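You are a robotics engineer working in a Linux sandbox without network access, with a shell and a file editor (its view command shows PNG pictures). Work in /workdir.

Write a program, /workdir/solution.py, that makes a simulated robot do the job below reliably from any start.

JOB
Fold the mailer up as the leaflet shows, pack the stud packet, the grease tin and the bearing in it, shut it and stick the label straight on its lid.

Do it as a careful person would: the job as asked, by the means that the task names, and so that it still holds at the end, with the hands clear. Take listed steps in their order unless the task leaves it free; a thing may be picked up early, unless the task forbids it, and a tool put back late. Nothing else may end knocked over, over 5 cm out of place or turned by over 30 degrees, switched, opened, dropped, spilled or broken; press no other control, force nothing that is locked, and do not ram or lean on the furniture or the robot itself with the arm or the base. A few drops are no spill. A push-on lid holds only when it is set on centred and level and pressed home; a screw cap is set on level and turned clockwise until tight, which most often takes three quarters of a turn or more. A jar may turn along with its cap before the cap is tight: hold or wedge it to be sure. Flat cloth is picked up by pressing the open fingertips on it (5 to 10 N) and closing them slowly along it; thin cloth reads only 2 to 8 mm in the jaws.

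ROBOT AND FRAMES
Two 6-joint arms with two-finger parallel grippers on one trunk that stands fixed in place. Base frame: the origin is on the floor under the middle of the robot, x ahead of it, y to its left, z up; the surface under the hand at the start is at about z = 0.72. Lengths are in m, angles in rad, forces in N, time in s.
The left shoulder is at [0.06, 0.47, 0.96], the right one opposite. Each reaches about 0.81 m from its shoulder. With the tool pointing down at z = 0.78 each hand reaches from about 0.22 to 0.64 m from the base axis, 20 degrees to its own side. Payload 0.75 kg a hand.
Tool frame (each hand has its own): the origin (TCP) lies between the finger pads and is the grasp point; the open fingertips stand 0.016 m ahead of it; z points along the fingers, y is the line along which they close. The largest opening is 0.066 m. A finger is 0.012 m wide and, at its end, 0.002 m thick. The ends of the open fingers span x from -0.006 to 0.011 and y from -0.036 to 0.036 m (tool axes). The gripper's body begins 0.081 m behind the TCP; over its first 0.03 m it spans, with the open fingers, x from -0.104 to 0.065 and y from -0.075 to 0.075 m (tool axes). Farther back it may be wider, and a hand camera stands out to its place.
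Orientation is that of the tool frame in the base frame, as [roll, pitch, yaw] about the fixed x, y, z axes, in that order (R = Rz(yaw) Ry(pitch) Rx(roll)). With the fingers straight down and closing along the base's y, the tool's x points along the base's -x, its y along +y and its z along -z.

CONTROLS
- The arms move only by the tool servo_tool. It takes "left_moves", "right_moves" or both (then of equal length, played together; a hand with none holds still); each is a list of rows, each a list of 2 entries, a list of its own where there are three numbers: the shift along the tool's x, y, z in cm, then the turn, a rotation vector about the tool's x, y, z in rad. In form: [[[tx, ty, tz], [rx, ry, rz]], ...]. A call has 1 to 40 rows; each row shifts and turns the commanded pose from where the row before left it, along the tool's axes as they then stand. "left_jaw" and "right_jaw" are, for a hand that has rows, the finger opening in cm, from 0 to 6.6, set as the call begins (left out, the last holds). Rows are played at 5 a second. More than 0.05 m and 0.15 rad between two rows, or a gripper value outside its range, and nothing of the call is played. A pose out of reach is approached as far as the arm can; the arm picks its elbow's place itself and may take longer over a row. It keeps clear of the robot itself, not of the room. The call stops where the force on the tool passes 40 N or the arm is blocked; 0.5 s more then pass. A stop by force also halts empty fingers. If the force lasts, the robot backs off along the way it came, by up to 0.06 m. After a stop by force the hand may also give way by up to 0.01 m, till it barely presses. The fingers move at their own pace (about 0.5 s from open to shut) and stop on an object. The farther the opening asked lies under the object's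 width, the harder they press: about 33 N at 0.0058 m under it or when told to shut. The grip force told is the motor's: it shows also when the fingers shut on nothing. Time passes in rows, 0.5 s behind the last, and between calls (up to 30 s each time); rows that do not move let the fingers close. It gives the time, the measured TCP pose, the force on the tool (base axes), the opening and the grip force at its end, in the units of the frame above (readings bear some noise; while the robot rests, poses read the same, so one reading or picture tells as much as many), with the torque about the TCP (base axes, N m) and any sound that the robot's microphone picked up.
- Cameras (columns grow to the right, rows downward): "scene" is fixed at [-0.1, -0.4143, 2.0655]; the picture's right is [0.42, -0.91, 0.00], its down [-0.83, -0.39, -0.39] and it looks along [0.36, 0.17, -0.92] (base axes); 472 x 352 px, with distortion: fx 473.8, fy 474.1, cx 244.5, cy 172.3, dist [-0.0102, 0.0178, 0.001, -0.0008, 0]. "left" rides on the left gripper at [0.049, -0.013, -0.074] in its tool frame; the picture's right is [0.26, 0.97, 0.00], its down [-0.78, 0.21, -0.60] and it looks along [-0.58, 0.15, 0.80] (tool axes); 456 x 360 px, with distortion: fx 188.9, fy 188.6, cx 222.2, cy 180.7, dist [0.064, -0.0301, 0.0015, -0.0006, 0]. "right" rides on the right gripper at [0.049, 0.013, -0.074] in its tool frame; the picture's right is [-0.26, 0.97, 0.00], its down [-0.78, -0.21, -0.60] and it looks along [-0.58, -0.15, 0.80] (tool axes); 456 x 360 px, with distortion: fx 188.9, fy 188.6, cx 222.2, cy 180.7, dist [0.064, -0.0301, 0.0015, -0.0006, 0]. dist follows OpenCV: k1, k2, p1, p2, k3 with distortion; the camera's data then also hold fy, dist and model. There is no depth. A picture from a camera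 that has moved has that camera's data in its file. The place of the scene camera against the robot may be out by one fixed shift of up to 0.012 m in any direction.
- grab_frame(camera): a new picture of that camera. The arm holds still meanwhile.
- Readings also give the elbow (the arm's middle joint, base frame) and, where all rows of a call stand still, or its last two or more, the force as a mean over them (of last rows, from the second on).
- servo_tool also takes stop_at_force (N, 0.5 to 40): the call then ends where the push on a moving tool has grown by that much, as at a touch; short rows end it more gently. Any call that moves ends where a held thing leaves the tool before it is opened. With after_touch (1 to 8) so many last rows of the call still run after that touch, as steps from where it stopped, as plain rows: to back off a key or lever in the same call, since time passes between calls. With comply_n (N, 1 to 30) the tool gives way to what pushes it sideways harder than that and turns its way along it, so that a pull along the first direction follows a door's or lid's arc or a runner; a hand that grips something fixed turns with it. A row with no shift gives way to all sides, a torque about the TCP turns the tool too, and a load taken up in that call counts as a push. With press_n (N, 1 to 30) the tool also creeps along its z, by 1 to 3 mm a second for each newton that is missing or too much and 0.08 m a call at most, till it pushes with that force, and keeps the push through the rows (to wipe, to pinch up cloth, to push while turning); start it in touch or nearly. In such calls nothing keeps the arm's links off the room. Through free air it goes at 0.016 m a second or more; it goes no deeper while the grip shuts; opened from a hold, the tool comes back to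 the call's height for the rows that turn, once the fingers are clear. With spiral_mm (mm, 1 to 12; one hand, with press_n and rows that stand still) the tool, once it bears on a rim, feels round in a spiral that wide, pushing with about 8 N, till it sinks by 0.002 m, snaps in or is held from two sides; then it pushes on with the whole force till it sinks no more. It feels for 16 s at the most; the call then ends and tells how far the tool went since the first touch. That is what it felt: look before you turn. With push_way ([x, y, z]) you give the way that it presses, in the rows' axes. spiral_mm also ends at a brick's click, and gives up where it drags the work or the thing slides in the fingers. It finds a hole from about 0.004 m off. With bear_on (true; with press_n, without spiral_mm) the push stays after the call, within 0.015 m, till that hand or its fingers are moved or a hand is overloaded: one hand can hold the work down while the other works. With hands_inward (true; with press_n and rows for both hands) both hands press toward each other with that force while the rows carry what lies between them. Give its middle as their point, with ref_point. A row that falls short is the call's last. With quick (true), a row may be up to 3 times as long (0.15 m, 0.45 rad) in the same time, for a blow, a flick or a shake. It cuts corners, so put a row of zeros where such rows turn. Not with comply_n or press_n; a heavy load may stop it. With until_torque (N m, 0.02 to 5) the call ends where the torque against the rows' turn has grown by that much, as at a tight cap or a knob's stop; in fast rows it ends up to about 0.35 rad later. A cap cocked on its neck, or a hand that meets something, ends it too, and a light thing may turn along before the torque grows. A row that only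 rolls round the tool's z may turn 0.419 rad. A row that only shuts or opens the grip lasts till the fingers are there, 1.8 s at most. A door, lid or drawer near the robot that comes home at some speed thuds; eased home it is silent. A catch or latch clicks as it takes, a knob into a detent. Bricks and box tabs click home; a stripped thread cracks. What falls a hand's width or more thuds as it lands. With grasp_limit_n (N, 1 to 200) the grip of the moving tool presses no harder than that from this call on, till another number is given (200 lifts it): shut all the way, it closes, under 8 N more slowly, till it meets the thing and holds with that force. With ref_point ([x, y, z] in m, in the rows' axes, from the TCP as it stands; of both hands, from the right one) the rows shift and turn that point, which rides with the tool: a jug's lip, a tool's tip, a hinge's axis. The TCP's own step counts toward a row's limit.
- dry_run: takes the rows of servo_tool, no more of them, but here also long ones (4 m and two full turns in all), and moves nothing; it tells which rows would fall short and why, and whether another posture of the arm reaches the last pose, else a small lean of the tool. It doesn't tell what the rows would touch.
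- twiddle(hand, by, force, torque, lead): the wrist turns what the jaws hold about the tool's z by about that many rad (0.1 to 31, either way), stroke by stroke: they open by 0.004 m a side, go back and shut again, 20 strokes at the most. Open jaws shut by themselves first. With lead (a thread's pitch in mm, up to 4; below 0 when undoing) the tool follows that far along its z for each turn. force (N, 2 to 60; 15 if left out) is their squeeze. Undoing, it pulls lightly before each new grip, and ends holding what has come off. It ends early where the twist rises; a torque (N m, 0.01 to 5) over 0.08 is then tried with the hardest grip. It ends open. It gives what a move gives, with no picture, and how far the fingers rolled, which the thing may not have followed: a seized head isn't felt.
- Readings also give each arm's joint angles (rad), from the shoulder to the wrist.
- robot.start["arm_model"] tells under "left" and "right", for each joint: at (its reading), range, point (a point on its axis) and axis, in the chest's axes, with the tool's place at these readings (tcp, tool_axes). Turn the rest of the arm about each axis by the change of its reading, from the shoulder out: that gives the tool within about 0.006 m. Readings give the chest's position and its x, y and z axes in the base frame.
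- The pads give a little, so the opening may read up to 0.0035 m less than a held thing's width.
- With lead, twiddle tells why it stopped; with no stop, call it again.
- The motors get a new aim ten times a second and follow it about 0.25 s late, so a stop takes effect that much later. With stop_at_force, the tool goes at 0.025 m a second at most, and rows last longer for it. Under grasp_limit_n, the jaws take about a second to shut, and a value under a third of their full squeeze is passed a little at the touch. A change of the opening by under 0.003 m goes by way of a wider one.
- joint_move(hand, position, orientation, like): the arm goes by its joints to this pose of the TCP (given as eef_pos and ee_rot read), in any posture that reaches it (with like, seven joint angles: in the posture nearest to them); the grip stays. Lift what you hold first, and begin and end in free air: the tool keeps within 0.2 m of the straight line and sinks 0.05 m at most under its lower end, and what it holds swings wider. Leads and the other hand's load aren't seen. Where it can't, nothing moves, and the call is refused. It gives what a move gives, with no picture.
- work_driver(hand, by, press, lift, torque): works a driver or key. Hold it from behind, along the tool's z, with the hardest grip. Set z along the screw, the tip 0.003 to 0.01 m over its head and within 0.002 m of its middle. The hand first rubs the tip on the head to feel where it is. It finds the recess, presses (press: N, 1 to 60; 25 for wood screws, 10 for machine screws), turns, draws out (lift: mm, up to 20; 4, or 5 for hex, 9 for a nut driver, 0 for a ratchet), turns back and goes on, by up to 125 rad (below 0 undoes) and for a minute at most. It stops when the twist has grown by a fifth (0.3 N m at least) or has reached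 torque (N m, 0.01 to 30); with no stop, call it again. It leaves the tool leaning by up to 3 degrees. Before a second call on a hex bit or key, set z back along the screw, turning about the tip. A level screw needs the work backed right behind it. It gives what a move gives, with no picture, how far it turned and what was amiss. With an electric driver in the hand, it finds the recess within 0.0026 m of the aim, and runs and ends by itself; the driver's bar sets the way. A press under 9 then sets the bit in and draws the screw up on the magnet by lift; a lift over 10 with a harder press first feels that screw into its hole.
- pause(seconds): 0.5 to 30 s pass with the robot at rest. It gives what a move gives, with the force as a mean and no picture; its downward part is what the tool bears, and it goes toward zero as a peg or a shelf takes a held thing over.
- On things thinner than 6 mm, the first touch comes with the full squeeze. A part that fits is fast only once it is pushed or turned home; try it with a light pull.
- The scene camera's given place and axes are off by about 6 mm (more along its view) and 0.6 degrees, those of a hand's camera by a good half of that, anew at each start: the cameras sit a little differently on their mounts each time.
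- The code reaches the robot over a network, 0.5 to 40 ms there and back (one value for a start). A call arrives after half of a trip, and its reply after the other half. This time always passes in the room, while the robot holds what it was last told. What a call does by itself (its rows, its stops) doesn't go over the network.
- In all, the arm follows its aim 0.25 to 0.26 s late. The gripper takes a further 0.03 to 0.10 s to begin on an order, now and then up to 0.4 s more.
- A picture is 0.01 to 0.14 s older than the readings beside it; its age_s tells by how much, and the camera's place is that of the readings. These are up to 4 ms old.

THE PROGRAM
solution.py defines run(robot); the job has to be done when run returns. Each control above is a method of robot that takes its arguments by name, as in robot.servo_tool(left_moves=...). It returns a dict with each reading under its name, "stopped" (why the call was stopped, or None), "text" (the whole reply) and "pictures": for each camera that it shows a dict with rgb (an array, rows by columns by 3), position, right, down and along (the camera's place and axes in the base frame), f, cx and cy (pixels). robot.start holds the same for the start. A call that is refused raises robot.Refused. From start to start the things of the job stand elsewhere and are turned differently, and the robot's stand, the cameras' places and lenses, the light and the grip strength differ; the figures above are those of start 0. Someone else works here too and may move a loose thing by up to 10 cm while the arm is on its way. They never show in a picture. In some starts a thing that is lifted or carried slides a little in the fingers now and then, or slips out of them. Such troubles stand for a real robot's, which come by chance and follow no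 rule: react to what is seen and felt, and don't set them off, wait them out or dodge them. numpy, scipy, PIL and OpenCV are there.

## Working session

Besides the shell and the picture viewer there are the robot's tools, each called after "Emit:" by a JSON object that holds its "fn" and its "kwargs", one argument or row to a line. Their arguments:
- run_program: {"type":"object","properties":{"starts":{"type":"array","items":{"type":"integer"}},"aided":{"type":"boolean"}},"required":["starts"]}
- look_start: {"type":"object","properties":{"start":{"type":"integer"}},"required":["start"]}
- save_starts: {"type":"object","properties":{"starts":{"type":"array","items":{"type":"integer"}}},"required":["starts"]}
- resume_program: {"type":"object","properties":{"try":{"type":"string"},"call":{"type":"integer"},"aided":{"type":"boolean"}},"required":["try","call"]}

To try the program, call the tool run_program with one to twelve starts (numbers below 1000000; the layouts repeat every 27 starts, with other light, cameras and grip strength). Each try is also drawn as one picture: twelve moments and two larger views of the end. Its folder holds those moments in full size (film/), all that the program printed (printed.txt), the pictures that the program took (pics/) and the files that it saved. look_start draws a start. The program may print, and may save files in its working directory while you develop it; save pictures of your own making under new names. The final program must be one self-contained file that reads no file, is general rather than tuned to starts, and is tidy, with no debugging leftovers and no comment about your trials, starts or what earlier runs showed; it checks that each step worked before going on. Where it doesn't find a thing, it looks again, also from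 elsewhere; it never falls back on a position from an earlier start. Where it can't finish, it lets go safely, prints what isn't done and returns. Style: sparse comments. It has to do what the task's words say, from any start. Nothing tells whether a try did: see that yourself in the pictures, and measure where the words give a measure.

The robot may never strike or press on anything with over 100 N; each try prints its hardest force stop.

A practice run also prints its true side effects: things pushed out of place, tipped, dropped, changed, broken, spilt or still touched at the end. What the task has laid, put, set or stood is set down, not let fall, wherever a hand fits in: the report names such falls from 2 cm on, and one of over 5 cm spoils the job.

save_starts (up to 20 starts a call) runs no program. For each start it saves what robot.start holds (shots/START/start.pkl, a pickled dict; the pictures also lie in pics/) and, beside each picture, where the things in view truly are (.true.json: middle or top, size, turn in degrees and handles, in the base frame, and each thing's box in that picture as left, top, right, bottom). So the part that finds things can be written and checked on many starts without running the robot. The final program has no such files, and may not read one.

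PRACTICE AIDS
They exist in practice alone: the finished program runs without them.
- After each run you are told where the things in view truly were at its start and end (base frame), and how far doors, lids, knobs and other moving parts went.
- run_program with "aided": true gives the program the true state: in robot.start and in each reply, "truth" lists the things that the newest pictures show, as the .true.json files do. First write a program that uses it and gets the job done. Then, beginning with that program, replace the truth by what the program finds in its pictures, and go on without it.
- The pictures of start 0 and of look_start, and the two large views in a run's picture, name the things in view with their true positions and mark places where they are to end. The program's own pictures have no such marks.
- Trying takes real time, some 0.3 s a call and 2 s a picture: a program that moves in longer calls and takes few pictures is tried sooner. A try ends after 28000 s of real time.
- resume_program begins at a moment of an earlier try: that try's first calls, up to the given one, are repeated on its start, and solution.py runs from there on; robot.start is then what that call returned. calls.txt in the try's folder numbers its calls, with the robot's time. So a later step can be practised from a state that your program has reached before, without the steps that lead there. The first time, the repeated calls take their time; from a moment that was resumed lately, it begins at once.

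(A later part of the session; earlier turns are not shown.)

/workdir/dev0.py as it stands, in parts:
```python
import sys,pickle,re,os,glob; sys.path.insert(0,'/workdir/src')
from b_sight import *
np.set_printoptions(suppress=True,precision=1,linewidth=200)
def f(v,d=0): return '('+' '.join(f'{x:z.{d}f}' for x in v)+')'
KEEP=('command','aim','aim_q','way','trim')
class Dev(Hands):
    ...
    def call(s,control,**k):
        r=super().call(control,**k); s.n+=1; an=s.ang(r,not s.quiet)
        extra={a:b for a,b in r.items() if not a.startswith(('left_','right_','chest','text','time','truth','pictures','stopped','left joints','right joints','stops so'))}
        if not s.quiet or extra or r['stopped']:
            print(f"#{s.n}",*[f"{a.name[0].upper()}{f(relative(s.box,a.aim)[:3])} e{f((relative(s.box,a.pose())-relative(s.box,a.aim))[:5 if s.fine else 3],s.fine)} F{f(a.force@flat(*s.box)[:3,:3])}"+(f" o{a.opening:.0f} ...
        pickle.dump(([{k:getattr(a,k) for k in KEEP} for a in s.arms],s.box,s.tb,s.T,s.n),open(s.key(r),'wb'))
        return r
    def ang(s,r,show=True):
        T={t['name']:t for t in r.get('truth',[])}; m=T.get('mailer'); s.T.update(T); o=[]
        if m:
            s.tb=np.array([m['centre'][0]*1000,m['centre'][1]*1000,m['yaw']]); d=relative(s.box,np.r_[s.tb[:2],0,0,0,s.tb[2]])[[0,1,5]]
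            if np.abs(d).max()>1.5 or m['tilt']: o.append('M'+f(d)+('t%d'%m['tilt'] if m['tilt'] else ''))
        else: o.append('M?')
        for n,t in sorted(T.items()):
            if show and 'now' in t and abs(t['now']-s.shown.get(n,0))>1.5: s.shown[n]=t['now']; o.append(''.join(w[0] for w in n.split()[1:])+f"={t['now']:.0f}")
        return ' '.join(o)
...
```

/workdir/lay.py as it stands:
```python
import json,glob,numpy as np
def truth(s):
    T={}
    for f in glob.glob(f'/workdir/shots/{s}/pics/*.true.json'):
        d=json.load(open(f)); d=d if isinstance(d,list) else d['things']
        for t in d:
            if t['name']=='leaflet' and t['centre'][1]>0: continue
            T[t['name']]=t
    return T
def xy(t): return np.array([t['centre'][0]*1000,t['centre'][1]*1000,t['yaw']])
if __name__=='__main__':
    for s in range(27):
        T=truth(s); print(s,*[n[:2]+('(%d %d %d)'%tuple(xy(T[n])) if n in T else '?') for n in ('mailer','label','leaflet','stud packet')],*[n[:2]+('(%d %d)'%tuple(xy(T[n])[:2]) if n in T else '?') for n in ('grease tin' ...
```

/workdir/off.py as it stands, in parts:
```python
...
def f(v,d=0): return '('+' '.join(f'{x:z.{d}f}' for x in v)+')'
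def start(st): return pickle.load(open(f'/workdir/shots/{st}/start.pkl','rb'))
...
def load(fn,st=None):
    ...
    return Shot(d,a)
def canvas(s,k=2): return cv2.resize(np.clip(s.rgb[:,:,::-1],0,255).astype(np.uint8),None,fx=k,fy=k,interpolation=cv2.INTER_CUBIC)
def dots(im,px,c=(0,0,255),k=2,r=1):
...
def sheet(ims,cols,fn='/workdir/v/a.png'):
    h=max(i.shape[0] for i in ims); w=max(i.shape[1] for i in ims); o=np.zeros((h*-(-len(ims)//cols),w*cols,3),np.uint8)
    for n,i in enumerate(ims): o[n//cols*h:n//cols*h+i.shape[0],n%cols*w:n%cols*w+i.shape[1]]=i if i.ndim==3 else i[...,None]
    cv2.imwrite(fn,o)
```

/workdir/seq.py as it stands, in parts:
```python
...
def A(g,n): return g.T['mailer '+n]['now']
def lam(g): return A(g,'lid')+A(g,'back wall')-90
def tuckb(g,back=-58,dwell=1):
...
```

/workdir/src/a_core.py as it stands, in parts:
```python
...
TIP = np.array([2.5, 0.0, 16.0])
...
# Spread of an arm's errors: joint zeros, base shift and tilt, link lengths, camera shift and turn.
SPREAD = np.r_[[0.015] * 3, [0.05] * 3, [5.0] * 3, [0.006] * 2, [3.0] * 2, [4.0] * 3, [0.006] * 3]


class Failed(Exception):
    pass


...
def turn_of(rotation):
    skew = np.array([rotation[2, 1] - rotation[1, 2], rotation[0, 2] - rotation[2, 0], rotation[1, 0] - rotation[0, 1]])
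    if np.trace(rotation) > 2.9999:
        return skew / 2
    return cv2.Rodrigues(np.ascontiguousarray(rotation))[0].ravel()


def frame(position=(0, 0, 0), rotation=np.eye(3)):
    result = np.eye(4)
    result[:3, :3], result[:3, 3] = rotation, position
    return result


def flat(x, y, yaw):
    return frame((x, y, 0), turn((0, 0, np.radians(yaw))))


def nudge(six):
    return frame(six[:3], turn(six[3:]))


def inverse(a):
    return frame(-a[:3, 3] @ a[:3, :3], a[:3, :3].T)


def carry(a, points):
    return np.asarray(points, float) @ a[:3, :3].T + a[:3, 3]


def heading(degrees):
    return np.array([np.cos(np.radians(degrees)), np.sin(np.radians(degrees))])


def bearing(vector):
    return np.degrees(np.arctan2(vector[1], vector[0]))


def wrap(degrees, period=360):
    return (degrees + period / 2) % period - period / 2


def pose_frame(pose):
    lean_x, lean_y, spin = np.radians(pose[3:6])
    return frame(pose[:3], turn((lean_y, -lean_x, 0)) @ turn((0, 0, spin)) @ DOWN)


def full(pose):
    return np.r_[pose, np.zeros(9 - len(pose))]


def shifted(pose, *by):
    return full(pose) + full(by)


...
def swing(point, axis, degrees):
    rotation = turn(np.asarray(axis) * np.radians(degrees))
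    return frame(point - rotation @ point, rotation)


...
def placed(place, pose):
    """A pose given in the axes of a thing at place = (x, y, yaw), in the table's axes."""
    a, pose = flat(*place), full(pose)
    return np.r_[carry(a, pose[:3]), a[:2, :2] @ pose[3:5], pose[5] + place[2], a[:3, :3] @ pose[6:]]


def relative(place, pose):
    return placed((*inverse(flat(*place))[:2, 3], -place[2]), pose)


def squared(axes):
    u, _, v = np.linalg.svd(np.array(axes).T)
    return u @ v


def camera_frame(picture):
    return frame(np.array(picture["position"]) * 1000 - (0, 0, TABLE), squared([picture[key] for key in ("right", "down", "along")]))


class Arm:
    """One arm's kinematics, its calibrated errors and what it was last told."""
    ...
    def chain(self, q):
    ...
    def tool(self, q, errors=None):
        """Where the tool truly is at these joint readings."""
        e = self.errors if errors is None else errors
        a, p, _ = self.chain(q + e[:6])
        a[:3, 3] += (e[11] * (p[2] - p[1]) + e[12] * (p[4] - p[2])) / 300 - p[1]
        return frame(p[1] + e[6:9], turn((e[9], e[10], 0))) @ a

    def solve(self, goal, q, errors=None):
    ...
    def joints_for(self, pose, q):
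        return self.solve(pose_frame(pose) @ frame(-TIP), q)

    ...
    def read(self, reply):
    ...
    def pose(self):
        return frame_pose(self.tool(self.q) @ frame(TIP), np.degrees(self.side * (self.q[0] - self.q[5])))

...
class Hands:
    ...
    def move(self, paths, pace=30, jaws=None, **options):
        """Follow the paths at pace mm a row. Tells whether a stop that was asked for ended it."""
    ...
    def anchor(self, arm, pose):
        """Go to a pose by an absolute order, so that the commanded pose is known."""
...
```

View /workdir/v/a.png

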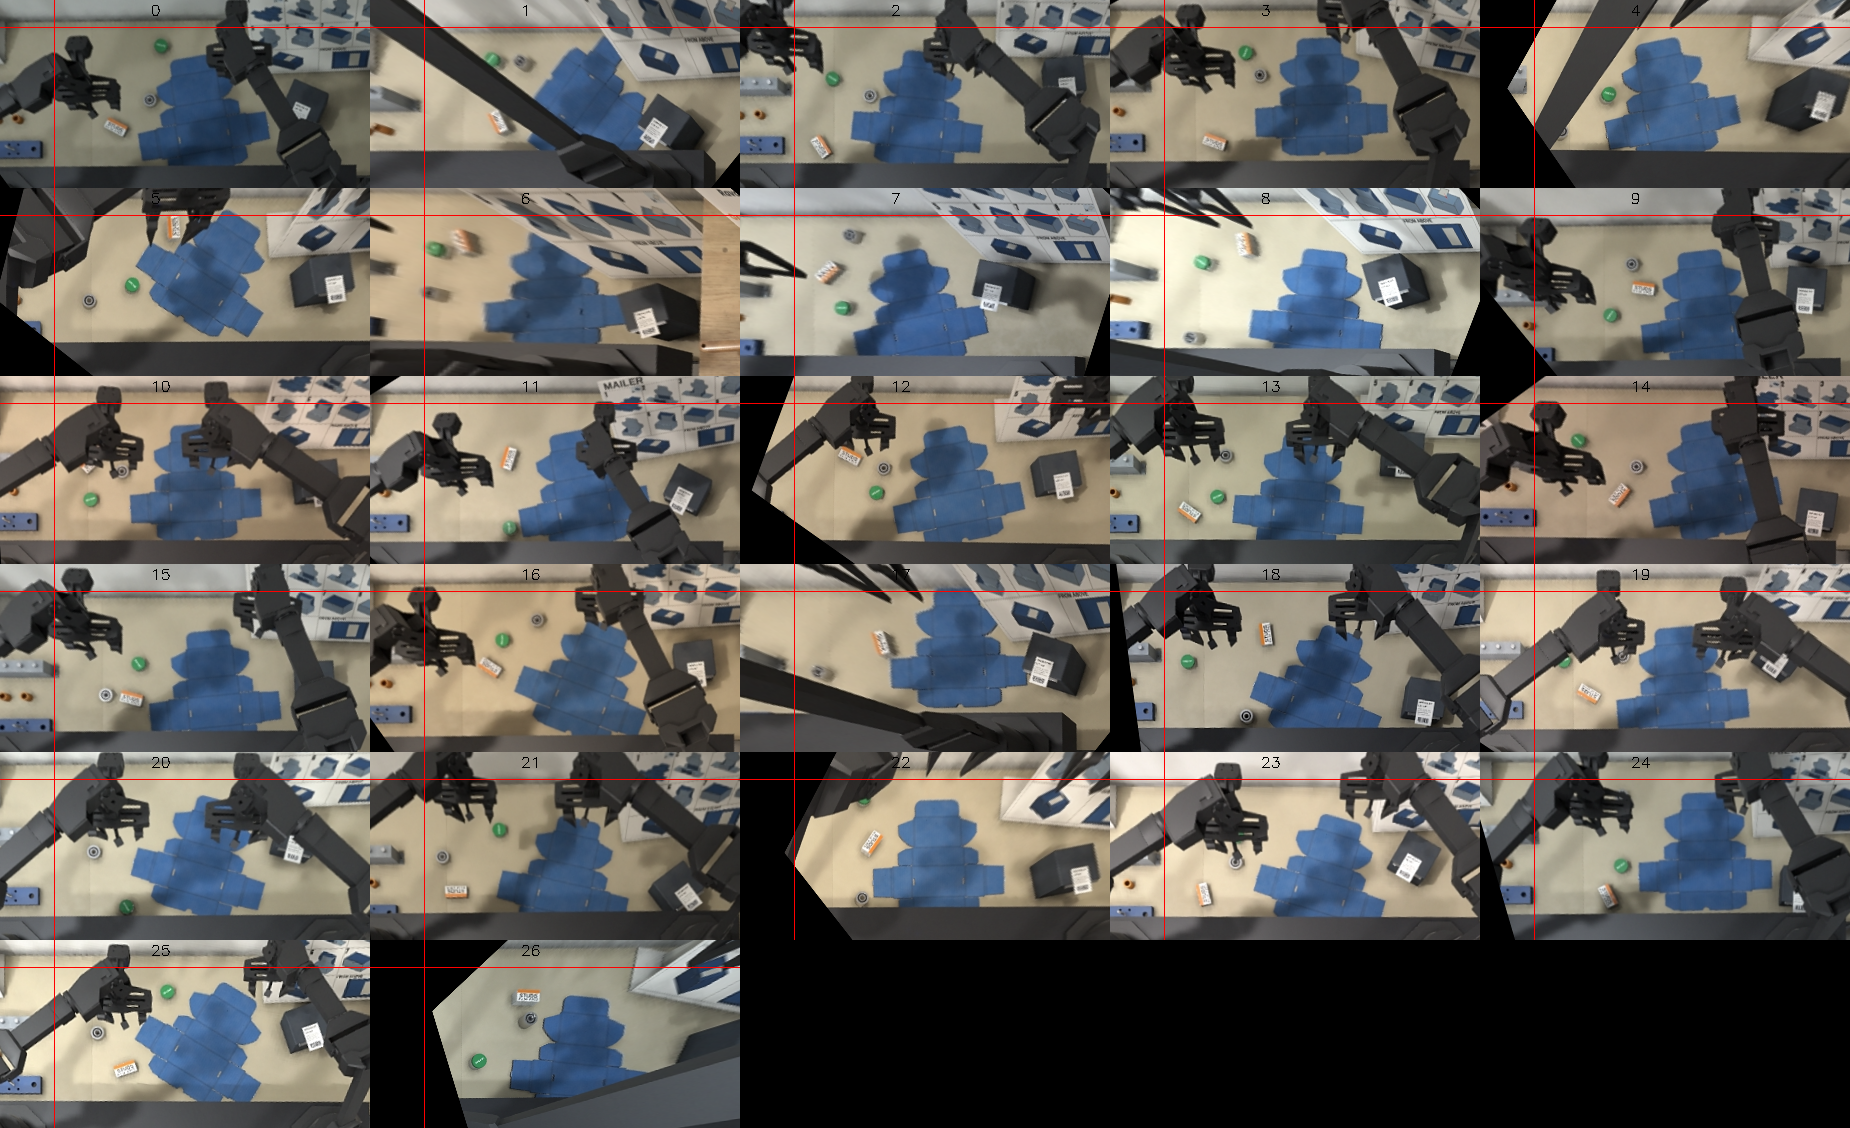

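```bash
cd /workdir && cat > src/b_sight.py <<'E'
from a_core import *


def unit(vectors):
    return vectors / (np.linalg.norm(vectors, axis=-1, keepdims=True) + 1e-9)


def grid(xs, ys, z=0):
    x, y = np.meshgrid(xs, ys, indexing="ij")
    return np.dstack([x, y, np.full(x.shape, z)]).astype(float)


class Shot:
    """A picture, scaled so that the table reads (1, 1, 1), with the joint readings it was taken at."""

    def __init__(self, picture, arm=None):
        self.rgb = picture["rgb"].astype(np.float32)
        self.focal = np.array([picture["f"], picture.get("fy", picture["f"])])
        self.centre = np.array([picture["cx"], picture["cy"]])
        self.dist = np.array(picture.get("dist", np.zeros(5)), float)
        self.arm = arm
        self.given = camera_frame(picture)
        if arm:
            self.q = arm.solve(self.given @ inverse(arm.mount), arm.q, 0 * SPREAD)[0]
        table = self.rgb[self.cover([grid(np.linspace(200, 630, 9), np.linspace(-550, 450, 19))]) > 0]
        table = table[table[:, 0] > 1.04 * table[:, 2]]
        self.rgb /= np.median(table[table[:, 0] > 0.65 * np.percentile(table[:, 0], 95)], 0) if len(table) > 500 else (160, 150, 125)
        card, other = card_or_other(self.rgb)[1:]
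        self.card = card.astype(np.float32) - other

    def camera(self, errors=None):
        if not self.arm:
            return self.given
        errors = self.arm.errors if errors is None else errors
        return self.arm.tool(self.q, errors) @ nudge(errors[13:]) @ self.arm.mount

    def project(self, points, camera=None):
        x, y, z = np.moveaxis(carry(inverse(self.camera() if camera is None else camera), points), -1, 0)
        x, y = x / np.maximum(z, 1), y / np.maximum(z, 1)
        k1, k2, p1, p2, k3 = self.dist
        r = np.minimum(x * x + y * y, 2.7)
        k = 1 + r * (k1 + r * (k2 + r * k3)) + 2 * np.clip(p1 * y + p2 * x, -0.1, 0.1)
        return np.stack([x * k + p2 * r, y * k + p1 * r], -1) * self.focal + self.centre

    def cover(self, bodies, camera=None):
        """The pixels that these convex bodies cover."""
        camera = self.camera() if camera is None else camera
        mask = np.zeros(self.rgb.shape[:2], np.float32)
        for body in bodies:
            pixels = self.project(body.reshape(-1, 3), camera)
            cv2.fillConvexPoly(mask, cv2.convexHull(np.int32(8 * pixels)), 1, shift=3)
        return mask

    def edges(self, pixels, normals, width, classify):
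        """Search along each normal for the edge that classify(colours) = (level, inside, outside) describes."""
        steps = np.arange(-width - 5, width + 5.1, 0.5)
        level, inside, outside = classify(sample(self.rgb, pixels[:, None] + normals[:, None] * steps[:, None]))
        slope = gaussian_filter1d(level, 1.5, axis=1, order=1)
        fits = (np.roll(inside, 5, 1) | np.roll(inside, 10, 1)) & np.roll(outside, -5, 1) & (np.abs(steps) <= width)
        rows, best = np.arange(len(pixels)), np.argmax(slope * fits, 1).clip(1)
        before, peak, after = (slope[rows, best + k] for k in (-1, 0, 1))
        found = fits[rows, best] & (peak > 0.015) & (peak >= before) & (peak >= after)
        offset = steps[best] + found * (before - after) / 4 / np.minimum(before - 2 * peak + after, -1e-9)
        return found, pixels + normals * offset[:, None]


def sample(image, pixels):
    rows = np.float32(pixels.reshape(len(pixels), -1, 2).clip(-9, 9999))
    return cv2.remap(image, rows, None, cv2.INTER_LINEAR).reshape(pixels.shape[:-1] + image.shape[2:])


def card_or_other(colours):
    red, blue = colours[..., 0], colours[..., 2]
    return red, blue > 1.9 * red + 0.05, (blue < 1.5 * red) & (red > 0.5)


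def outline_points(corners, step):
    """Points along an outline and the way that it runs at each."""
    points, ways = [], []
    for a, b in zip(corners, np.roll(corners, -1, 0)):
        length = np.linalg.norm(b - a)
        count = int(length / step)
        points += [a + (b - a) * (k + 0.5) / count for k in range(count)]
        ways += [(b - a) / length] * count
    return np.array(points), np.array(ways)


class Panel:
    """A convex piece of the blank; its first two corners lie on its hinge."""

    def __init__(self, parent, corners, flip=(1, 1)):
        self.parent = parent
        self.corners = np.c_[np.array(corners) * flip, np.full(len(corners), 1.5)]
        self.axis = unit(self.corners[1] - self.corners[0]) * np.prod(flip)
        self.body = np.r_[self.corners - 1.5 * Z, self.corners + 1.5 * Z]
        self.points, self.ways = outline_points(self.corners, 5)


def blank():
    def strip(near, far, half, far_half):
        return [(near, half), (near, -half), (far, -far_half), (far, far_half)]

    ear = [(85, 110), (85, 55), (131, 55), (131, 94), (107.4, 107.5)]
    wing = [(77, 204), (77, 114), (90, 116.8), (102.8, 125), (116.5, 139.2), (128, 156), (128, 185.6)]
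    tuck = [(71.6, 212.7), (71.5, 247.4), (65.7, 259), (53.3, 265)]
    panels = {
        "base": Panel(None, strip(-88.2, 88.2, 51.5, 51.5)),
        "front": Panel("base", [(-85, 51.5), (85, 51.5), (85, 111.5), (-85, 111.5)], (1, -1)),
        "back": Panel("base", [(-85, 51.5), (85, 51.5), (85, 112.4), (-85, 112.4)]),
        "lid": Panel("back", [(-77, 112.4), (77, 112.4), (77, 212.7), (-77, 212.7)]),
        "tuck": Panel("lid", [(-71.6, 212.7)] + tuck + [(-u, v) for u, v in tuck[:0:-1]]),
    }
    for side in (1, -1):
        panels["front ear", side] = Panel("front", ear, (side, -1))
        panels["back ear", side] = Panel("back", ear, (side, 1))
        panels["wing", side] = Panel("lid", wing, (side, 1))
        panels["outer", side] = Panel("base", strip(88.2, 149.3, 52.3, 52.3), (side, 1))
        panels["top", side] = Panel(("outer", side), strip(149.3, 156.1, 48.4, 48.1), (side, 1))
        panels["inner", side] = Panel(("top", side), strip(156.1, 215, 48.1, 45), (side, 1))
    return panels


PANELS = blank()


class Mailer:
    """Where the mailer lies and how far each hinge is folded."""

    def __init__(self, place):
        self.place = np.array(place, float)
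        self.folds = dict.fromkeys(PANELS, 0.0)

    def frames(self, place=None, folds=()):
        folds = {**self.folds, **dict(folds)}
        frames = {None: flat(*(self.place if place is None else place))}
        for name, panel in PANELS.items():
            frames[name] = frames[panel.parent] @ swing(panel.corners[0], panel.axis, folds[name])
        return np.array([frames[name] for name in PANELS])

    def bodies(self, folds=()):
        return [carry(a, panel.body) for a, panel in zip(self.frames(folds=folds), PANELS.values())]

    def hunt(self, shots, span, angle, step=8):
        """Try places all round and take the one at which the most card is seen."""
        inner = [carry(a, panel.points[::5] * 0.85 + panel.corners.mean(0) * 0.15) for a, panel in zip(self.frames((0, 0, 0)), PANELS.values())]
        shifts = grid(*[np.arange(-span, span + 1, step)] * 2).reshape(-1, 1, 3)
        best = -np.inf
        x, y, middle = self.place
        for yaw in middle + np.arange(-angle, angle + 1, step / 2):
            points = carry(flat(x, y, yaw), np.vstack(inner)) + shifts
            scores = sum(sample(shot.card, shot.project(points)).sum(1) for shot in shots) - np.abs(shifts).sum((1, 2)) / 100
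            if scores.max() > best:
                best, self.place = scores.max(), shifts[scores.argmax(), 0] + (x, y, yaw)

    def gauge(self, shots, name):
        """Take the angle of a hinge that suits the card in the pictures best."""
        def score(angle):
            bodies = self.bodies({name: angle})
            return sum((shot.card * shot.cover(bodies)).sum() for shot in shots) - abs(angle - self.folds[name])
        self.folds[name] = max(np.arange(-5.0, 126, 5), key=score)

    def outline(self, shot, camera, width):
        """The silhouette as (panel, point, pixel at which it is seen, normal), and how much of it was missed."""
        mask, parts = shot.cover(self.bodies(), camera), []
        for index, (a, panel) in enumerate(zip(self.frames(), PANELS.values())):
            eye = inverse(a) @ camera
            pixels = shot.project(panel.points, eye)
            normals = unit(shot.project(panel.points + panel.ways, eye) - pixels)[:, ::-1] * (1, -1)
            normals *= np.sign(((pixels - shot.project(panel.points * 0.9 + panel.corners.mean(0) * 0.1, eye)) * normals).sum(1))[:, None]
            points = panel.points + 1.5 * Z * np.sign(((shot.project(panel.points + Z, eye) - pixels) * normals).sum(1))[:, None]
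            parts.append((np.full(len(points), index), points, shot.project(points, eye), normals))
        panels, points, pixels, normals = map(np.concatenate, zip(*parts))
        free = (sample(mask, pixels + 2.5 * normals) + sample(mask, pixels + 5 * normals)) == 0
        found, seen = shot.edges(pixels, normals, width, card_or_other)
        missed = free & ~found & (sample(shot.card, pixels + 5 * normals) * sample(shot.card, pixels - 5 * normals) > 0.5)
        return [part[free & found] for part in (panels, points, seen, normals)], missed.sum()

    def fit(self, shots, spreads):
        """Refine the place and the hinges named. Tells the share of the silhouette that agrees."""
        names = list(spreads)
        guess = state = np.r_[self.place, [self.folds[name] for name in names]]
        spread = np.r_[20, 20, 10, list(spreads.values())]
        cameras = [shot.camera() for shot in shots]

        def misfit(state):
            frames = self.frames(state[:3], zip(names, state[3:]))
            return np.concatenate([offsets(shot, camera, frames, seen) for shot, camera, (seen, _) in zip(shots, cameras, outlines)])

        for width in (14, 9, 5, 3):
            outlines = [self.outline(shot, camera, width) for shot, camera in zip(shots, cameras)]
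            state = least_squares(lambda s: np.r_[softened(misfit(s), width / 4), 3 * (s - guess) / spread], state, max_nfev=8).x
            self.place = state[:3]
            self.folds.update(zip(names, state[3:]))
        misses = np.abs(misfit(state))
        return np.sum(misses < 2) / (len(misses) + sum(missed for _, missed in outlines) + 10)

    def sighting(self, shot, widths):
        """Where the camera stood against the mailer and a weight for it, or None where the outline doesn't fit."""
        first, frames, change = shot.camera(), self.frames(), np.zeros(6)
        spread = np.repeat([30, 0.1], 3)
        for width in widths:
            seen, missed = self.outline(shot, first @ nudge(change), width)
            fit = least_squares(lambda c: np.r_[softened(offsets(shot, first @ nudge(c), frames, seen), max(0.4, width / 6)), c / spread], change, x_scale=spread, max_nfev=15)
            change = fit.x
        camera = first @ nudge(change)
        good = np.sum(np.abs(offsets(shot, camera, frames, seen)) < 1)
        if good < max(60, 0.75 * (len(seen[0]) + missed)):
            return None
        doubt = np.linalg.inv(fit.jac.T @ fit.jac) + np.diag(np.repeat([0.3, 0.001], 3) ** 2)
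        return inverse(flat(*self.place)) @ camera, np.linalg.cholesky(np.linalg.inv(doubt)).T


def offsets(shot, camera, frames, outline):
    panels, points, seen, normals = outline
    world = np.einsum("nij,nj->ni", frames[panels, :3, :3], points) + frames[panels, :3, 3]
    return ((shot.project(world, camera) - seen) * normals).sum(1)


def softened(misses, scale):
    return np.sign(misses) * scale * np.sqrt(np.log1p((misses / scale) ** 2))


LABEL = np.array([(-25, -37.5, 0), (25, -37.5, 0), (25, 37.5, 0), (-25, 37.5, 0)])
E
sed -i 's/^DOWN = np.diag.*/&\nU, V, Z = np.eye(3)/' src/a_core.py
sed -i 's/np.clip(s.rgb\[:,:,::-1\],0,255)/np.clip(s.rgb[:,:,::-1]*(125,150,160),0,255)/' off.py
cat > /tmp/t.py <<'E'
import sys,time; sys.path.insert(0,'/workdir')
from off import *
import lay
ims=[]
for st in range(27):
    tr=lay.truth(st)['mailer']; o=[]
    for h in ('left','right'):
        s=load(f'shots/{st}/pics/000_{h}'); s.arm.errors=0*SPREAD; m=Mailer((330,-100,-90)); t=time.time(); m.hunt([s],192,180,16); m.hunt([s],16,8,4); t1=time.time()-t
        r=m.sighting(s,(16,10,6,3,3)); 
        o.append(f"{f(m.place-(tr['centre'][0]*1e3,tr['centre'][1]*1e3,tr['yaw']))} {'ok' if r else '--'} {t1:.1f} {time.time()-t:.1f}")
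        if st in (0,1,6,8,14,17): im=canvas(s,1); ims+= [im,np.uint8(127+127*s.card)]
    print(st,*o)
sheet([cv2.resize(i,None,fx=.65,fy=.65) for i in ims],6)
E
python3 /tmp/t.py | tail -27
```

```text
0 (-3 6 -1) ok 0.4 0.4 (-3 10 -1) ok 0.4 0.4
1 (-109 43 -344) -- 0.3 0.4 (3 7 -358) ok 0.3 0.3
2 (10 7 2) ok 0.3 0.4 (-6 7 2) ok 0.3 0.3
3 (-4 8 -2) ok 0.3 0.4 (-12 -20 2) ok 0.3 0.4
4 (6 -17 114) -- 0.3 0.4 (-6 -21 2) ok 0.3 0.4
5 (26 21 5) ok 0.3 0.4 (-6 25 3) ok 0.3 0.3
6 (34 -38 8) -- 0.3 0.4 (2 18 -6) ok 0.3 0.3
7 (101 6 -96) -- 0.3 0.4 (-15 -14 2) ok 0.3 0.4
8 (37 -14 8) ok 0.3 0.4 (61 14 -110) -- 0.3 0.4
9 (23 0 2) ok 0.3 0.4 (67 20 -126) -- 0.3 0.4
10 (-14 -33 115) -- 0.3 0.4 (-10 -1 -3) ok 0.3 0.4
11 (8 27 -1) ok 0.3 0.4 (-16 7 1) ok 0.3 0.4
12 (70 -9 -56) -- 0.3 0.4 (22 -5 0) ok 0.3 0.4
13 (-34 -18 -5) ok 0.3 0.4 (10 10 -1) ok 0.3 0.4
14 (-4 28 1) ok 0.3 0.3 (-20 -16 -1) ok 0.3 0.3
15 (69 -50 139) -- 0.3 0.4 (33 18 -107) -- 0.3 0.4
16 (-18 -3 -7) ok 0.3 0.4 (34 -103 115) -- 0.3 0.4
17 (5 -4 5) ok 0.3 0.3 (13 8 -1) ok 0.3 0.3
18 (0 -34 0) ok 0.3 0.4 (16 2 0) ok 0.3 0.3
19 (-7 -17 1) ok 0.3 0.3 (5 -21 1) ok 0.3 0.3
20 (14 9 0) ok 0.3 0.3 (18 1 4) ok 0.3 0.3
21 (96 -53 145) -- 0.3 0.3 (-12 11 1) ok 0.3 0.3
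22 (-21 6 -1) ok 0.3 0.3 (-1 -14 3) ok 0.3 0.3
23 (-4 -2 2) ok 0.3 0.4 (0 -14 0) ok 0.3 0.3
24 (11 39 -133) -- 0.3 0.4 (7 19 -3) ok 0.3 0.3
25 (65 4 -129) -- 0.3 0.4 (25 -68 121) -- 0.3 0.3
26 (-13 -15 0) ok 0.3 0.3 (55 21 -110) -- 0.3 0.3
```

View /workdir/v/a.png

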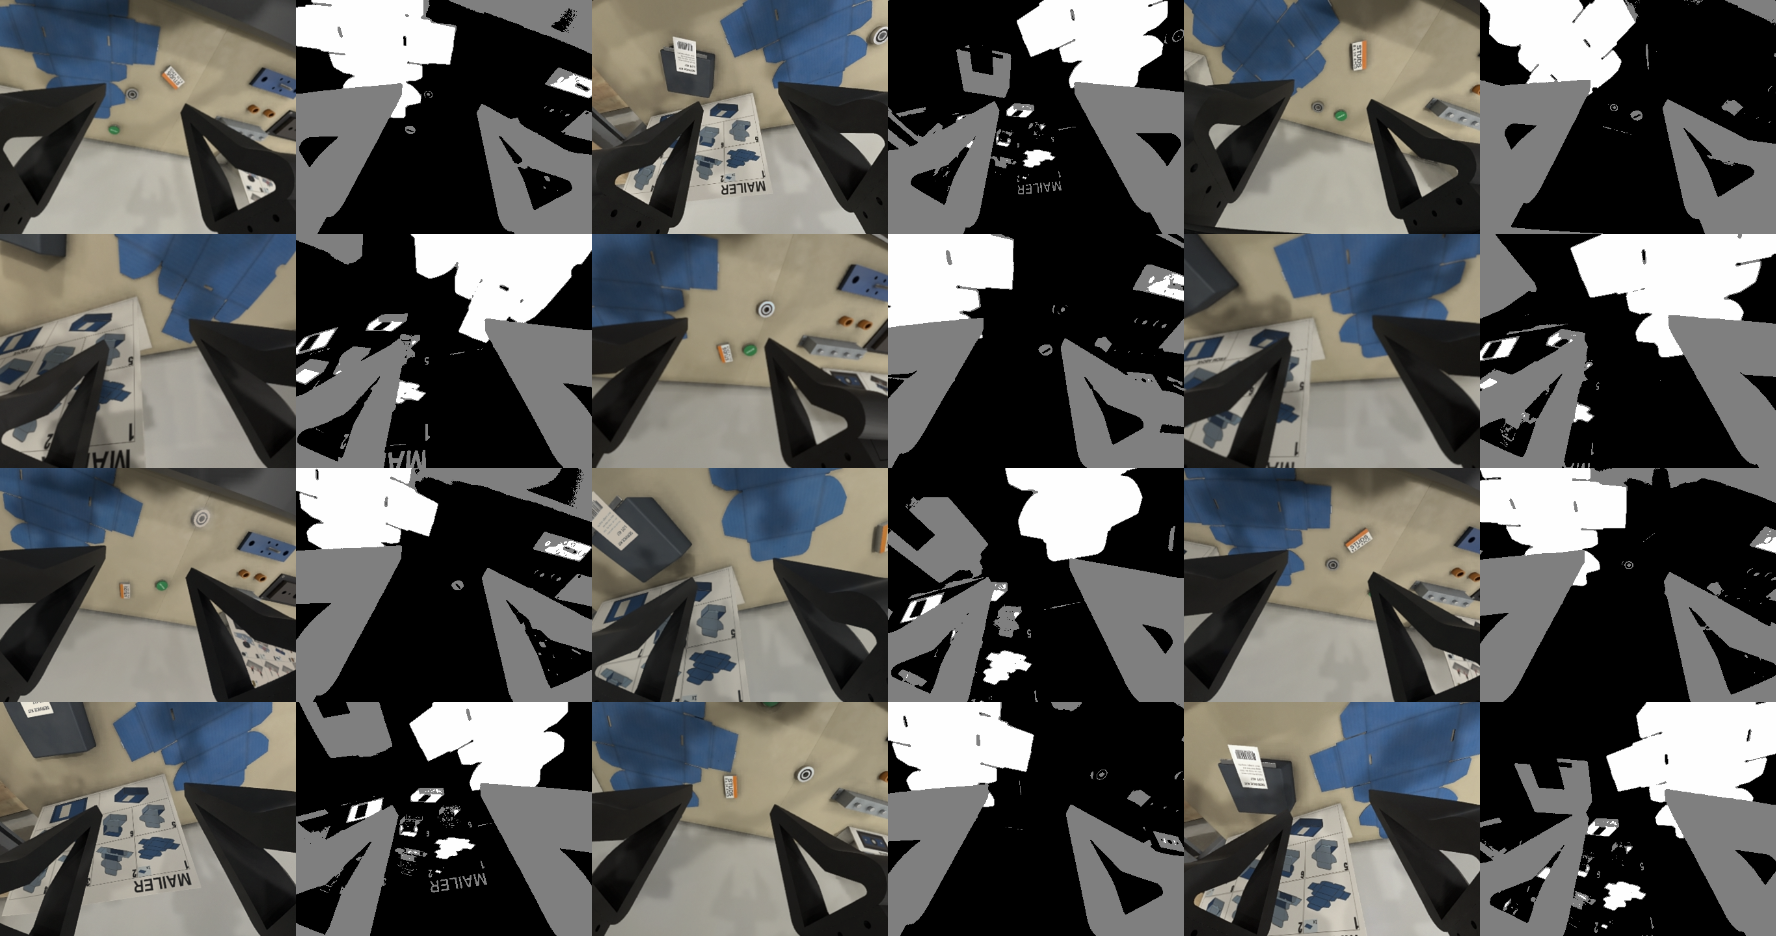

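```bash
cd /workdir && python3 - <<'E'
s=open('src/a_core.py').read()
s=s.replace('''

class Failed''','''
# Corners of the open hand in the tool frame: fingertips, finger roots, rail, camera and bracket.
HULL = np.array([(x, side * y, z) for side in (1, -1) for x, y, z in (
    (-2, 36, 16), (8, 36, 16), (-12, 62, -52), (35, 62, -52), (-15, 75, -81), (15, 75, -81), (0, 75, -110),
    (65, 35, -66), (65, 35, -110), (-104, 22, -78), (-108, 22, -130))])


class Failed''',1).replace("[0.006] * 3]\n\n# Corners","[0.006] * 3]\n# Corners")
s=s.replace('''def squared(''','''def hull(pose):
    return carry(pose_frame(pose), HULL - TIP)


def mirrored(pose):
    return full(pose) * (-1, 1, 1, -1, 1, -1, -1, 1, 1) + full((0, 0, 0, 0, 0, 180))


def squared(''')
open('src/a_core.py','w').write(s)
E
cat > /tmp/design.py <<'E'
import sys,time; sys.path.insert(0,'/workdir')
from off import *
A=Arm('right',start(0)); AL=Arm('left',start(0)); s=load('shots/0/pics/000_right'); 
free=np.ones((360,456),np.float32)
for sg in (1,-1):
    free*=1-s.cover([np.array([(x,sg*y,z) for x,y,z in ((-2,33,16),(8,33,16),(8,36,16),(-12,33,-52),(35,33,-52),(35,62,-52),(-12,62,-52),(-15,33,-81),(-15,75,-81))])],A.mount)
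free[:8]=free[-8:]=0; free[:,:8]=free[:,-8:]=0
m=Mailer((0,0,0)); rng=np.random.default_rng(3)
P=np.vstack([p.points for p in PANELS.values()]); W=np.vstack([p.ways for p in PANELS.values()])
top=np.zeros((600,600),np.uint8)
for p in PANELS.values(): cv2.fillPoly(top,[np.int32(p.corners[:,:2]+300)],1)
top=cv2.erode(top,np.ones((9,9))); k=top[np.int32(P[:,1]+300),np.int32(P[:,0]+300)]==0; P,W=P[k],W[k]
def reach(arm,place,p):
    q=arm.q
    for x in np.linspace(arm.aim,placed(place,p),8): q,miss=arm.joints_for(x,q)
    return q,miss
def jac(q,place,tip=False):
    def F(y):
        e=y[:19]*SPREAD; T=inverse(flat(*(np.array(place)+y[19:]*(30,30,5))))@A.tool(q,e)
        return T@frame(TIP) if tip else T@nudge(e[13:])@A.mount
    T=F(np.zeros(22)); J=[]
    for d in np.eye(22)*1e-3: E=inverse(T)@F(d); J.append(np.r_[E[:3,3],turn_of(E[:3,:3])]*1e3)
    return np.array(J).T,T
place=(380,0,-90); C=[]
while len(C)<500:
    p=full(np.round((rng.uniform(70,220),rng.uniform(-50,130),rng.uniform(60,200),rng.uniform(-55,25),rng.uniform(-30,35),rng.uniform(70,290)),-1)); H=hull(p)
    if H[:,0].min()<25 or H[:,1].max()>175 or H[:,1].min()<-140: continue
    T=pose_frame(p)@frame(-TIP)@A.mount; px=s.project(P,T); v=sample(free,px)>.9
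    if v.mean()<.5: continue
    ok=True
    for arm,pl,pp in ((A,(385,70,-90),p),(A,(320,-90,-90),shifted(p,0,0,60)),(AL,(385,70,-90),mirrored(p)),(AL,(320,-90,-90),mirrored(shifted(p,0,0,60))),(A,place,p)):
        q,miss=reach(arm,pl,pp); pts=arm.chain(q)[1]
        if miss>.1 or q[4]<.3 or abs(q[3])>1.9 or q[4]>2.1 or np.linalg.norm(pts[4]-pts[1])>580: ok=False; break
    if not ok: continue
    J,T=jac(q,place); n=unit(s.project(P+W,T)-px)[:,::-1]*(1,-1)
    G=np.array([((s.project(P,T@nudge(d))-px)*n).sum(1)[v]*1e4 for d in np.eye(6)*1e-4]).T
    G=np.array([((s.project(P,T@nudge(d))-s.project(P,T))*n).sum(1)[v]*1e4 for d in np.eye(6)*1e-4]).T
    cov=np.linalg.inv(G.T@G)+np.diag(np.repeat([.3,.001],3)**2); C.append((p,J.T@np.linalg.inv(cov)@J,v.mean()))
work=[(30,-82,3,0,0,180),(100,168,3,20,0,90),(186,-22,3,0,0,270),(120,60,25,-58,0,90),(80,-15,28,0,13,270),(40,60,198,-85,0,0),(42,50,110,-62,0,180),(0,0,10,0,8,270)]
JW=np.vstack([jac(reach(A,(340,-40,-90),full(w))[0],place,True)[0][:3] for w in work])
cost=lambda I:np.sqrt(np.trace(JW@np.linalg.solve(I,JW.T))/len(work))
sel=[]
for it in range(32):
    if len(sel)==8: sel.pop(0)
    I=np.eye(22)+sum(C[i][1] for i in sel); b=min((i for i in range(len(C)) if i not in sel),key=lambda i:cost(I+C[i][1])); sel.append(b)
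    if it<8 or it==31: print(it,round(cost(I+C[b][1]),2))
for i in sorted(sel,key=lambda i:C[i][0][5]): print(tuple(int(x) for x in C[i][0][:6]),round(C[i][2],2))
E
time python3 /tmp/design.py
```

```text
0 8.78
1 4.38
2 1.64
3 1.11
4 0.92
5 0.8
6 0.72
7 0.66
31 0.61
(220, 20, 140, -50, 20, 70) 0.52
(70, -50, 190, -30, -20, 80) 0.7
(120, -20, 60, -40, -30, 110) 0.62
(180, 100, 170, 20, 20, 190) 0.6
(160, 20, 80, -50, -30, 210) 0.72
(210, 0, 80, 0, 30, 210) 0.8
(130, -50, 120, -40, 0, 220) 0.58
(140, 120, 130, 0, 10, 260) 0.63
real	0m20.214s
user	0m20.233s
sys	0m0.059s
```

```bash
cd /workdir && cat > src/c_bench.py <<'E'
from b_sight import *

VIEWS = [(220, 20, 140, -50, 20, 70), (70, -50, 190, -30, -20, 80), (120, -20, 60, -40, -30, 110), (130, -50, 120, -40, 0, 220),
         (160, 20, 80, -50, -30, 210), (210, 0, 80, 0, 30, 210), (140, 120, 130, 0, 10, 260), (180, 100, 170, 20, 20, 190)]


class Bench(Hands):
    """The hands with their cameras, and what is known of the things on the table."""

    def __init__(self, robot):
        super().__init__(robot)
        self.mailer = Mailer((330, -100, -90))
        self.places, self.sightings = [], []

    def shoot(self, *arms):
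        self.move({arm: [arm.aim] * 2 for arm in arms})
        return [Shot(self.robot.grab_frame(camera=arm.name)["pictures"][arm.name], arm) for arm in arms]

    def both(self, path, place=None, **options):
        """Move the right hand along a path in the mailer's axes and the left along its mirror image."""
        place = self.mailer.place if place is None else place
        self.move({self.right: [placed(place, p) for p in path], self.left: [placed(place, mirrored(p)) for p in path]}, **options)

    def adjust(self, sightings):
        """Fit the arms' errors and the blank's places to the sightings."""
        count = len(SPREAD)

        def unpack(state):
            return dict(zip(self.arms, state[:2 * count].reshape(2, -1) * SPREAD)), state[2 * count:].reshape(-1, 3)

        def misfit(state):
            errors, places = unpack(state)
            misses = []
            for shot, series, camera, weight in sightings:
                a = inverse(flat(*places[series]) @ camera) @ shot.camera(errors[shot.arm])
                misses.append(weight @ np.r_[a[:3, 3], turn_of(a[:3, :3])])
            return np.r_[np.ravel(misses), state[:2 * count]]

        state = np.r_[self.left.errors / SPREAD, self.right.errors / SPREAD, np.ravel(self.places)]
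        for scale in (30, 3):
            state = least_squares(misfit, state, loss="soft_l1", f_scale=scale, x_scale="jac", max_nfev=15).x
        errors, places = unpack(state)
        self.places, self.mailer.place = list(places), places[-1]
        for arm in self.arms:
            arm.errors = errors[arm]
        return misfit(state)

    def calibrate(self, place, lift):
        """Picture the flat blank from many sides to learn where the hands truly are."""
        for _ in range(3):
            shots = []
            for view in VIEWS:
                self.both([shifted(view, 0, 0, lift)], place)
                shots += self.shoot(*self.arms)
            self.mailer.hunt(shots[::3], 208, 180, 16)
            self.mailer.hunt(shots, 16, 8)
            series, rough = len(self.places), []
            self.places.append(self.mailer.place)
            for shot in shots:
                alone = Mailer(self.mailer.place)
                alone.hunt([shot], 54, 12, 6)
                rough.append((shot, alone.sighting(shot, (16, 10, 6, 3))))
            self.adjust(self.sightings + [(shot, series, *seen) for shot, seen in rough if seen])
            fine = [(shot, series, *seen) for shot in shots if (seen := self.mailer.sighting(shot, (5, 3, 3)))]
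            if all(sum(shot.arm is arm for shot, *_ in fine) >= 5 for arm in self.arms):
                self.sightings += fine
                self.adjust(self.sightings)
                return
        raise Failed("the flat mailer wasn't seen well enough")

    def begin(self):
        for arm in self.arms:
            self.anchor(arm, shifted(arm.aim, 0, 0, max(10, 240 - arm.aim[2])))
        self.both([(220, 0, 260, 0, 0, 90)], (320, -90, -90), jaws=dict.fromkeys(self.arms, 66))
        self.calibrate((320, -90, -90), 60)
E
cat > dev1.py <<'E'
"""dev harness: logging, truth comparison and checkpoints around the real classes"""
import sys,pickle,re,os,glob,json,traceback,time,importlib; sys.path.insert(0,'/workdir/src')
TOP=sorted(glob.glob('/workdir/src/[a-z]_*.py'))[-1].split('/')[-1][:-3]
globals().update(vars(importlib.import_module(TOP))|{'__name__':'dev1'})
np.set_printoptions(suppress=True,precision=1,linewidth=200)
def f(v,d=0): return '('+' '.join(f'{x:z.{d}f}' for x in v)+')'
NAMES={'front':'front wall','back':'back wall','lid':'lid','tuck':'tuck flap'}
for s_,w_ in ((1,'right'),(-1,'left')):
    for k_,n_ in (('front ear','front ear'),('back ear','back ear'),('wing','lid wing'),('outer','outer wall'),('top','wall top'),('inner','inner wall')): NAMES[k_,s_]=w_+' '+n_
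short=lambda n:''.join(w[0] for w in n.split())
Base=globals().get('Job',Bench)
class Tap:
    def __init__(s,robot): s.r=robot; s.start=robot.start; s.Refused=robot.Refused; s.n=0; s.T={}; s.new={}; s.note(robot.start)
    def note(s,r): s.new={t['name']:t for t in r.get('truth',[])}; s.T.update(s.new)
    def __getattr__(s,k):
        def call(**a):
            s.n+=1; r=getattr(s.r,k)(**a); s.note(r); return r
        return call
class Dev(Base):
    verbose=1
    def __init__(s,robot):
        sys.stdout=open('out.txt','w',buffering=1); s.log=open('log.txt','w',buffering=1); s.shown={}; tap=Tap(robot)
        if robot.start['time']<.5: super().__init__(tap)
        s.robot=tap
    def save(s,name):
        d={k:v for k,v in vars(s).items() if k not in ('robot','log','reply')}
        for sh,*_ in s.sightings: sh.rgb=sh.card=None
        pickle.dump((d,s.robot.n,s.robot.T),open(f'ck_{s.robot.n:04d}_{name}.pkl','wb'))
    def load(s,run,call):
        d,s.robot.n,T=pickle.load(open(glob.glob(f'/workdir/runs/{run}*/ck_{call:04d}_*.pkl')[0],'rb')); vars(s).update(d); s.reply=s.robot.start; s.robot.T={**T,**s.robot.T}; s.shown={}
    def say(s,*a): print(*a); print(*a,file=s.log)
    def true(s,n):
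        t=s.robot.T.get(n); return np.r_[np.array(t['centre'][:2])*1000,t['yaw']] if t else np.full(3,np.nan)
    def changes(s):
        o=[]
        if 'mailer' in s.robot.new:
            d=relative(s.mailer.place,np.r_[s.true('mailer')[:2],0,0,0,s.true('mailer')[2]])[[0,1,5]]; d[2]=wrap(d[2]); t=s.robot.T['mailer']['tilt']; o.append('M'+f(d)+(f't{t}' if t else ''))
        for n,t in sorted(s.robot.new.items()):
            if 'now' in t and n.startswith('mailer') and abs(t['now']-s.shown.get(n,0))>1.5: s.shown[n]=t['now']; o.append(short(n[7:])+f"={t['now']:.0f}")
        return ' '.join(o)
    def call(s,control,**k):
        r=super().call(control,**k); B=s.mailer.place
        print(f"#{s.robot.n}",*[f"{a.name[0].upper()}{f(relative(B,a.aim)[:3])} e{f((relative(B,a.pose())-relative(B,a.aim))[:3])} F{f(a.force@flat(*B)[:3,:3])}"+(f" o{a.opening:.0f}" if .5<a.opening<65 else '') for a in s.arms if a.name+'_moves' in k],s.changes(),r.get('heard') or '',file=s.log)
        if r['stopped'] or 'short' in r['text']: s.say(f'  !#{s.robot.n}',(r['stopped'] or r['text'][r['text'].find('short')-60:])[:150])
        return r
    def adjust(s,sg):
        r=super().adjust(sg); n=len(sg)*6; s.say('  adjust',len(sg),'rms',round(float(np.sqrt(np.mean(r[:n]**2))),2),'prior',round(float(np.sqrt(np.mean(r[n:]**2))),2),s.changes()); return r
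def guarded(fn):
    def run(robot):
        g=Dev(robot)
        try: fn(g)
        except Exception as e: g.say('EXC',repr(e),[(x.name,x.lineno) for x in traceback.extract_tb(e.__traceback__)][1:])
    return run
E
cat > solution.py <<'E'
import sys; sys.path.insert(0,'/workdir')
from dev1 import *
@guarded
def run(g):
    L,R=g.arms; g.begin(); g.save('cal'); S=[]
    for l,r in (((270,70),(270,-380)),((430,70),None),((430,250),None),((270,250),(270,-480))):
        g.move({L:(*l,200,0,0,0),**({R:(*r,260,0,0,0)} if r else {})}); S+=[('survey',x) for x in g.shoot(*((L,R) if r else (L,)))]
    S.append(('scene',Shot(g.robot.grab_frame(camera='scene')['pictures']['scene'])))
    for n in ('grease tin','bearing','stud packet'):
        p=g.true(n)[:2]; d=p-(60,470); az=bearing(d); lean=np.interp(np.linalg.norm(d),(520,720),(0,45)); p=p-25*heading(az)*(p[0]>300)
        g.move({L:[(*p,170,*(lean*heading(az)),az),(*p,100,*(lean*heading(az)),az)]}); S+=[(n,x) for x in g.shoot(L)]
    p=g.true('label'); g.move({R:placed(p,(0,-10,150,0,0,90))}); S+=[('label',x) for x in g.shoot(R)]
    for _,x in S: x.rgb=np.float16(x.rgb); x.card=None
    pickle.dump((S,g.robot.T),open('S.pkl','wb'))
E
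```

```text
(no output)
```

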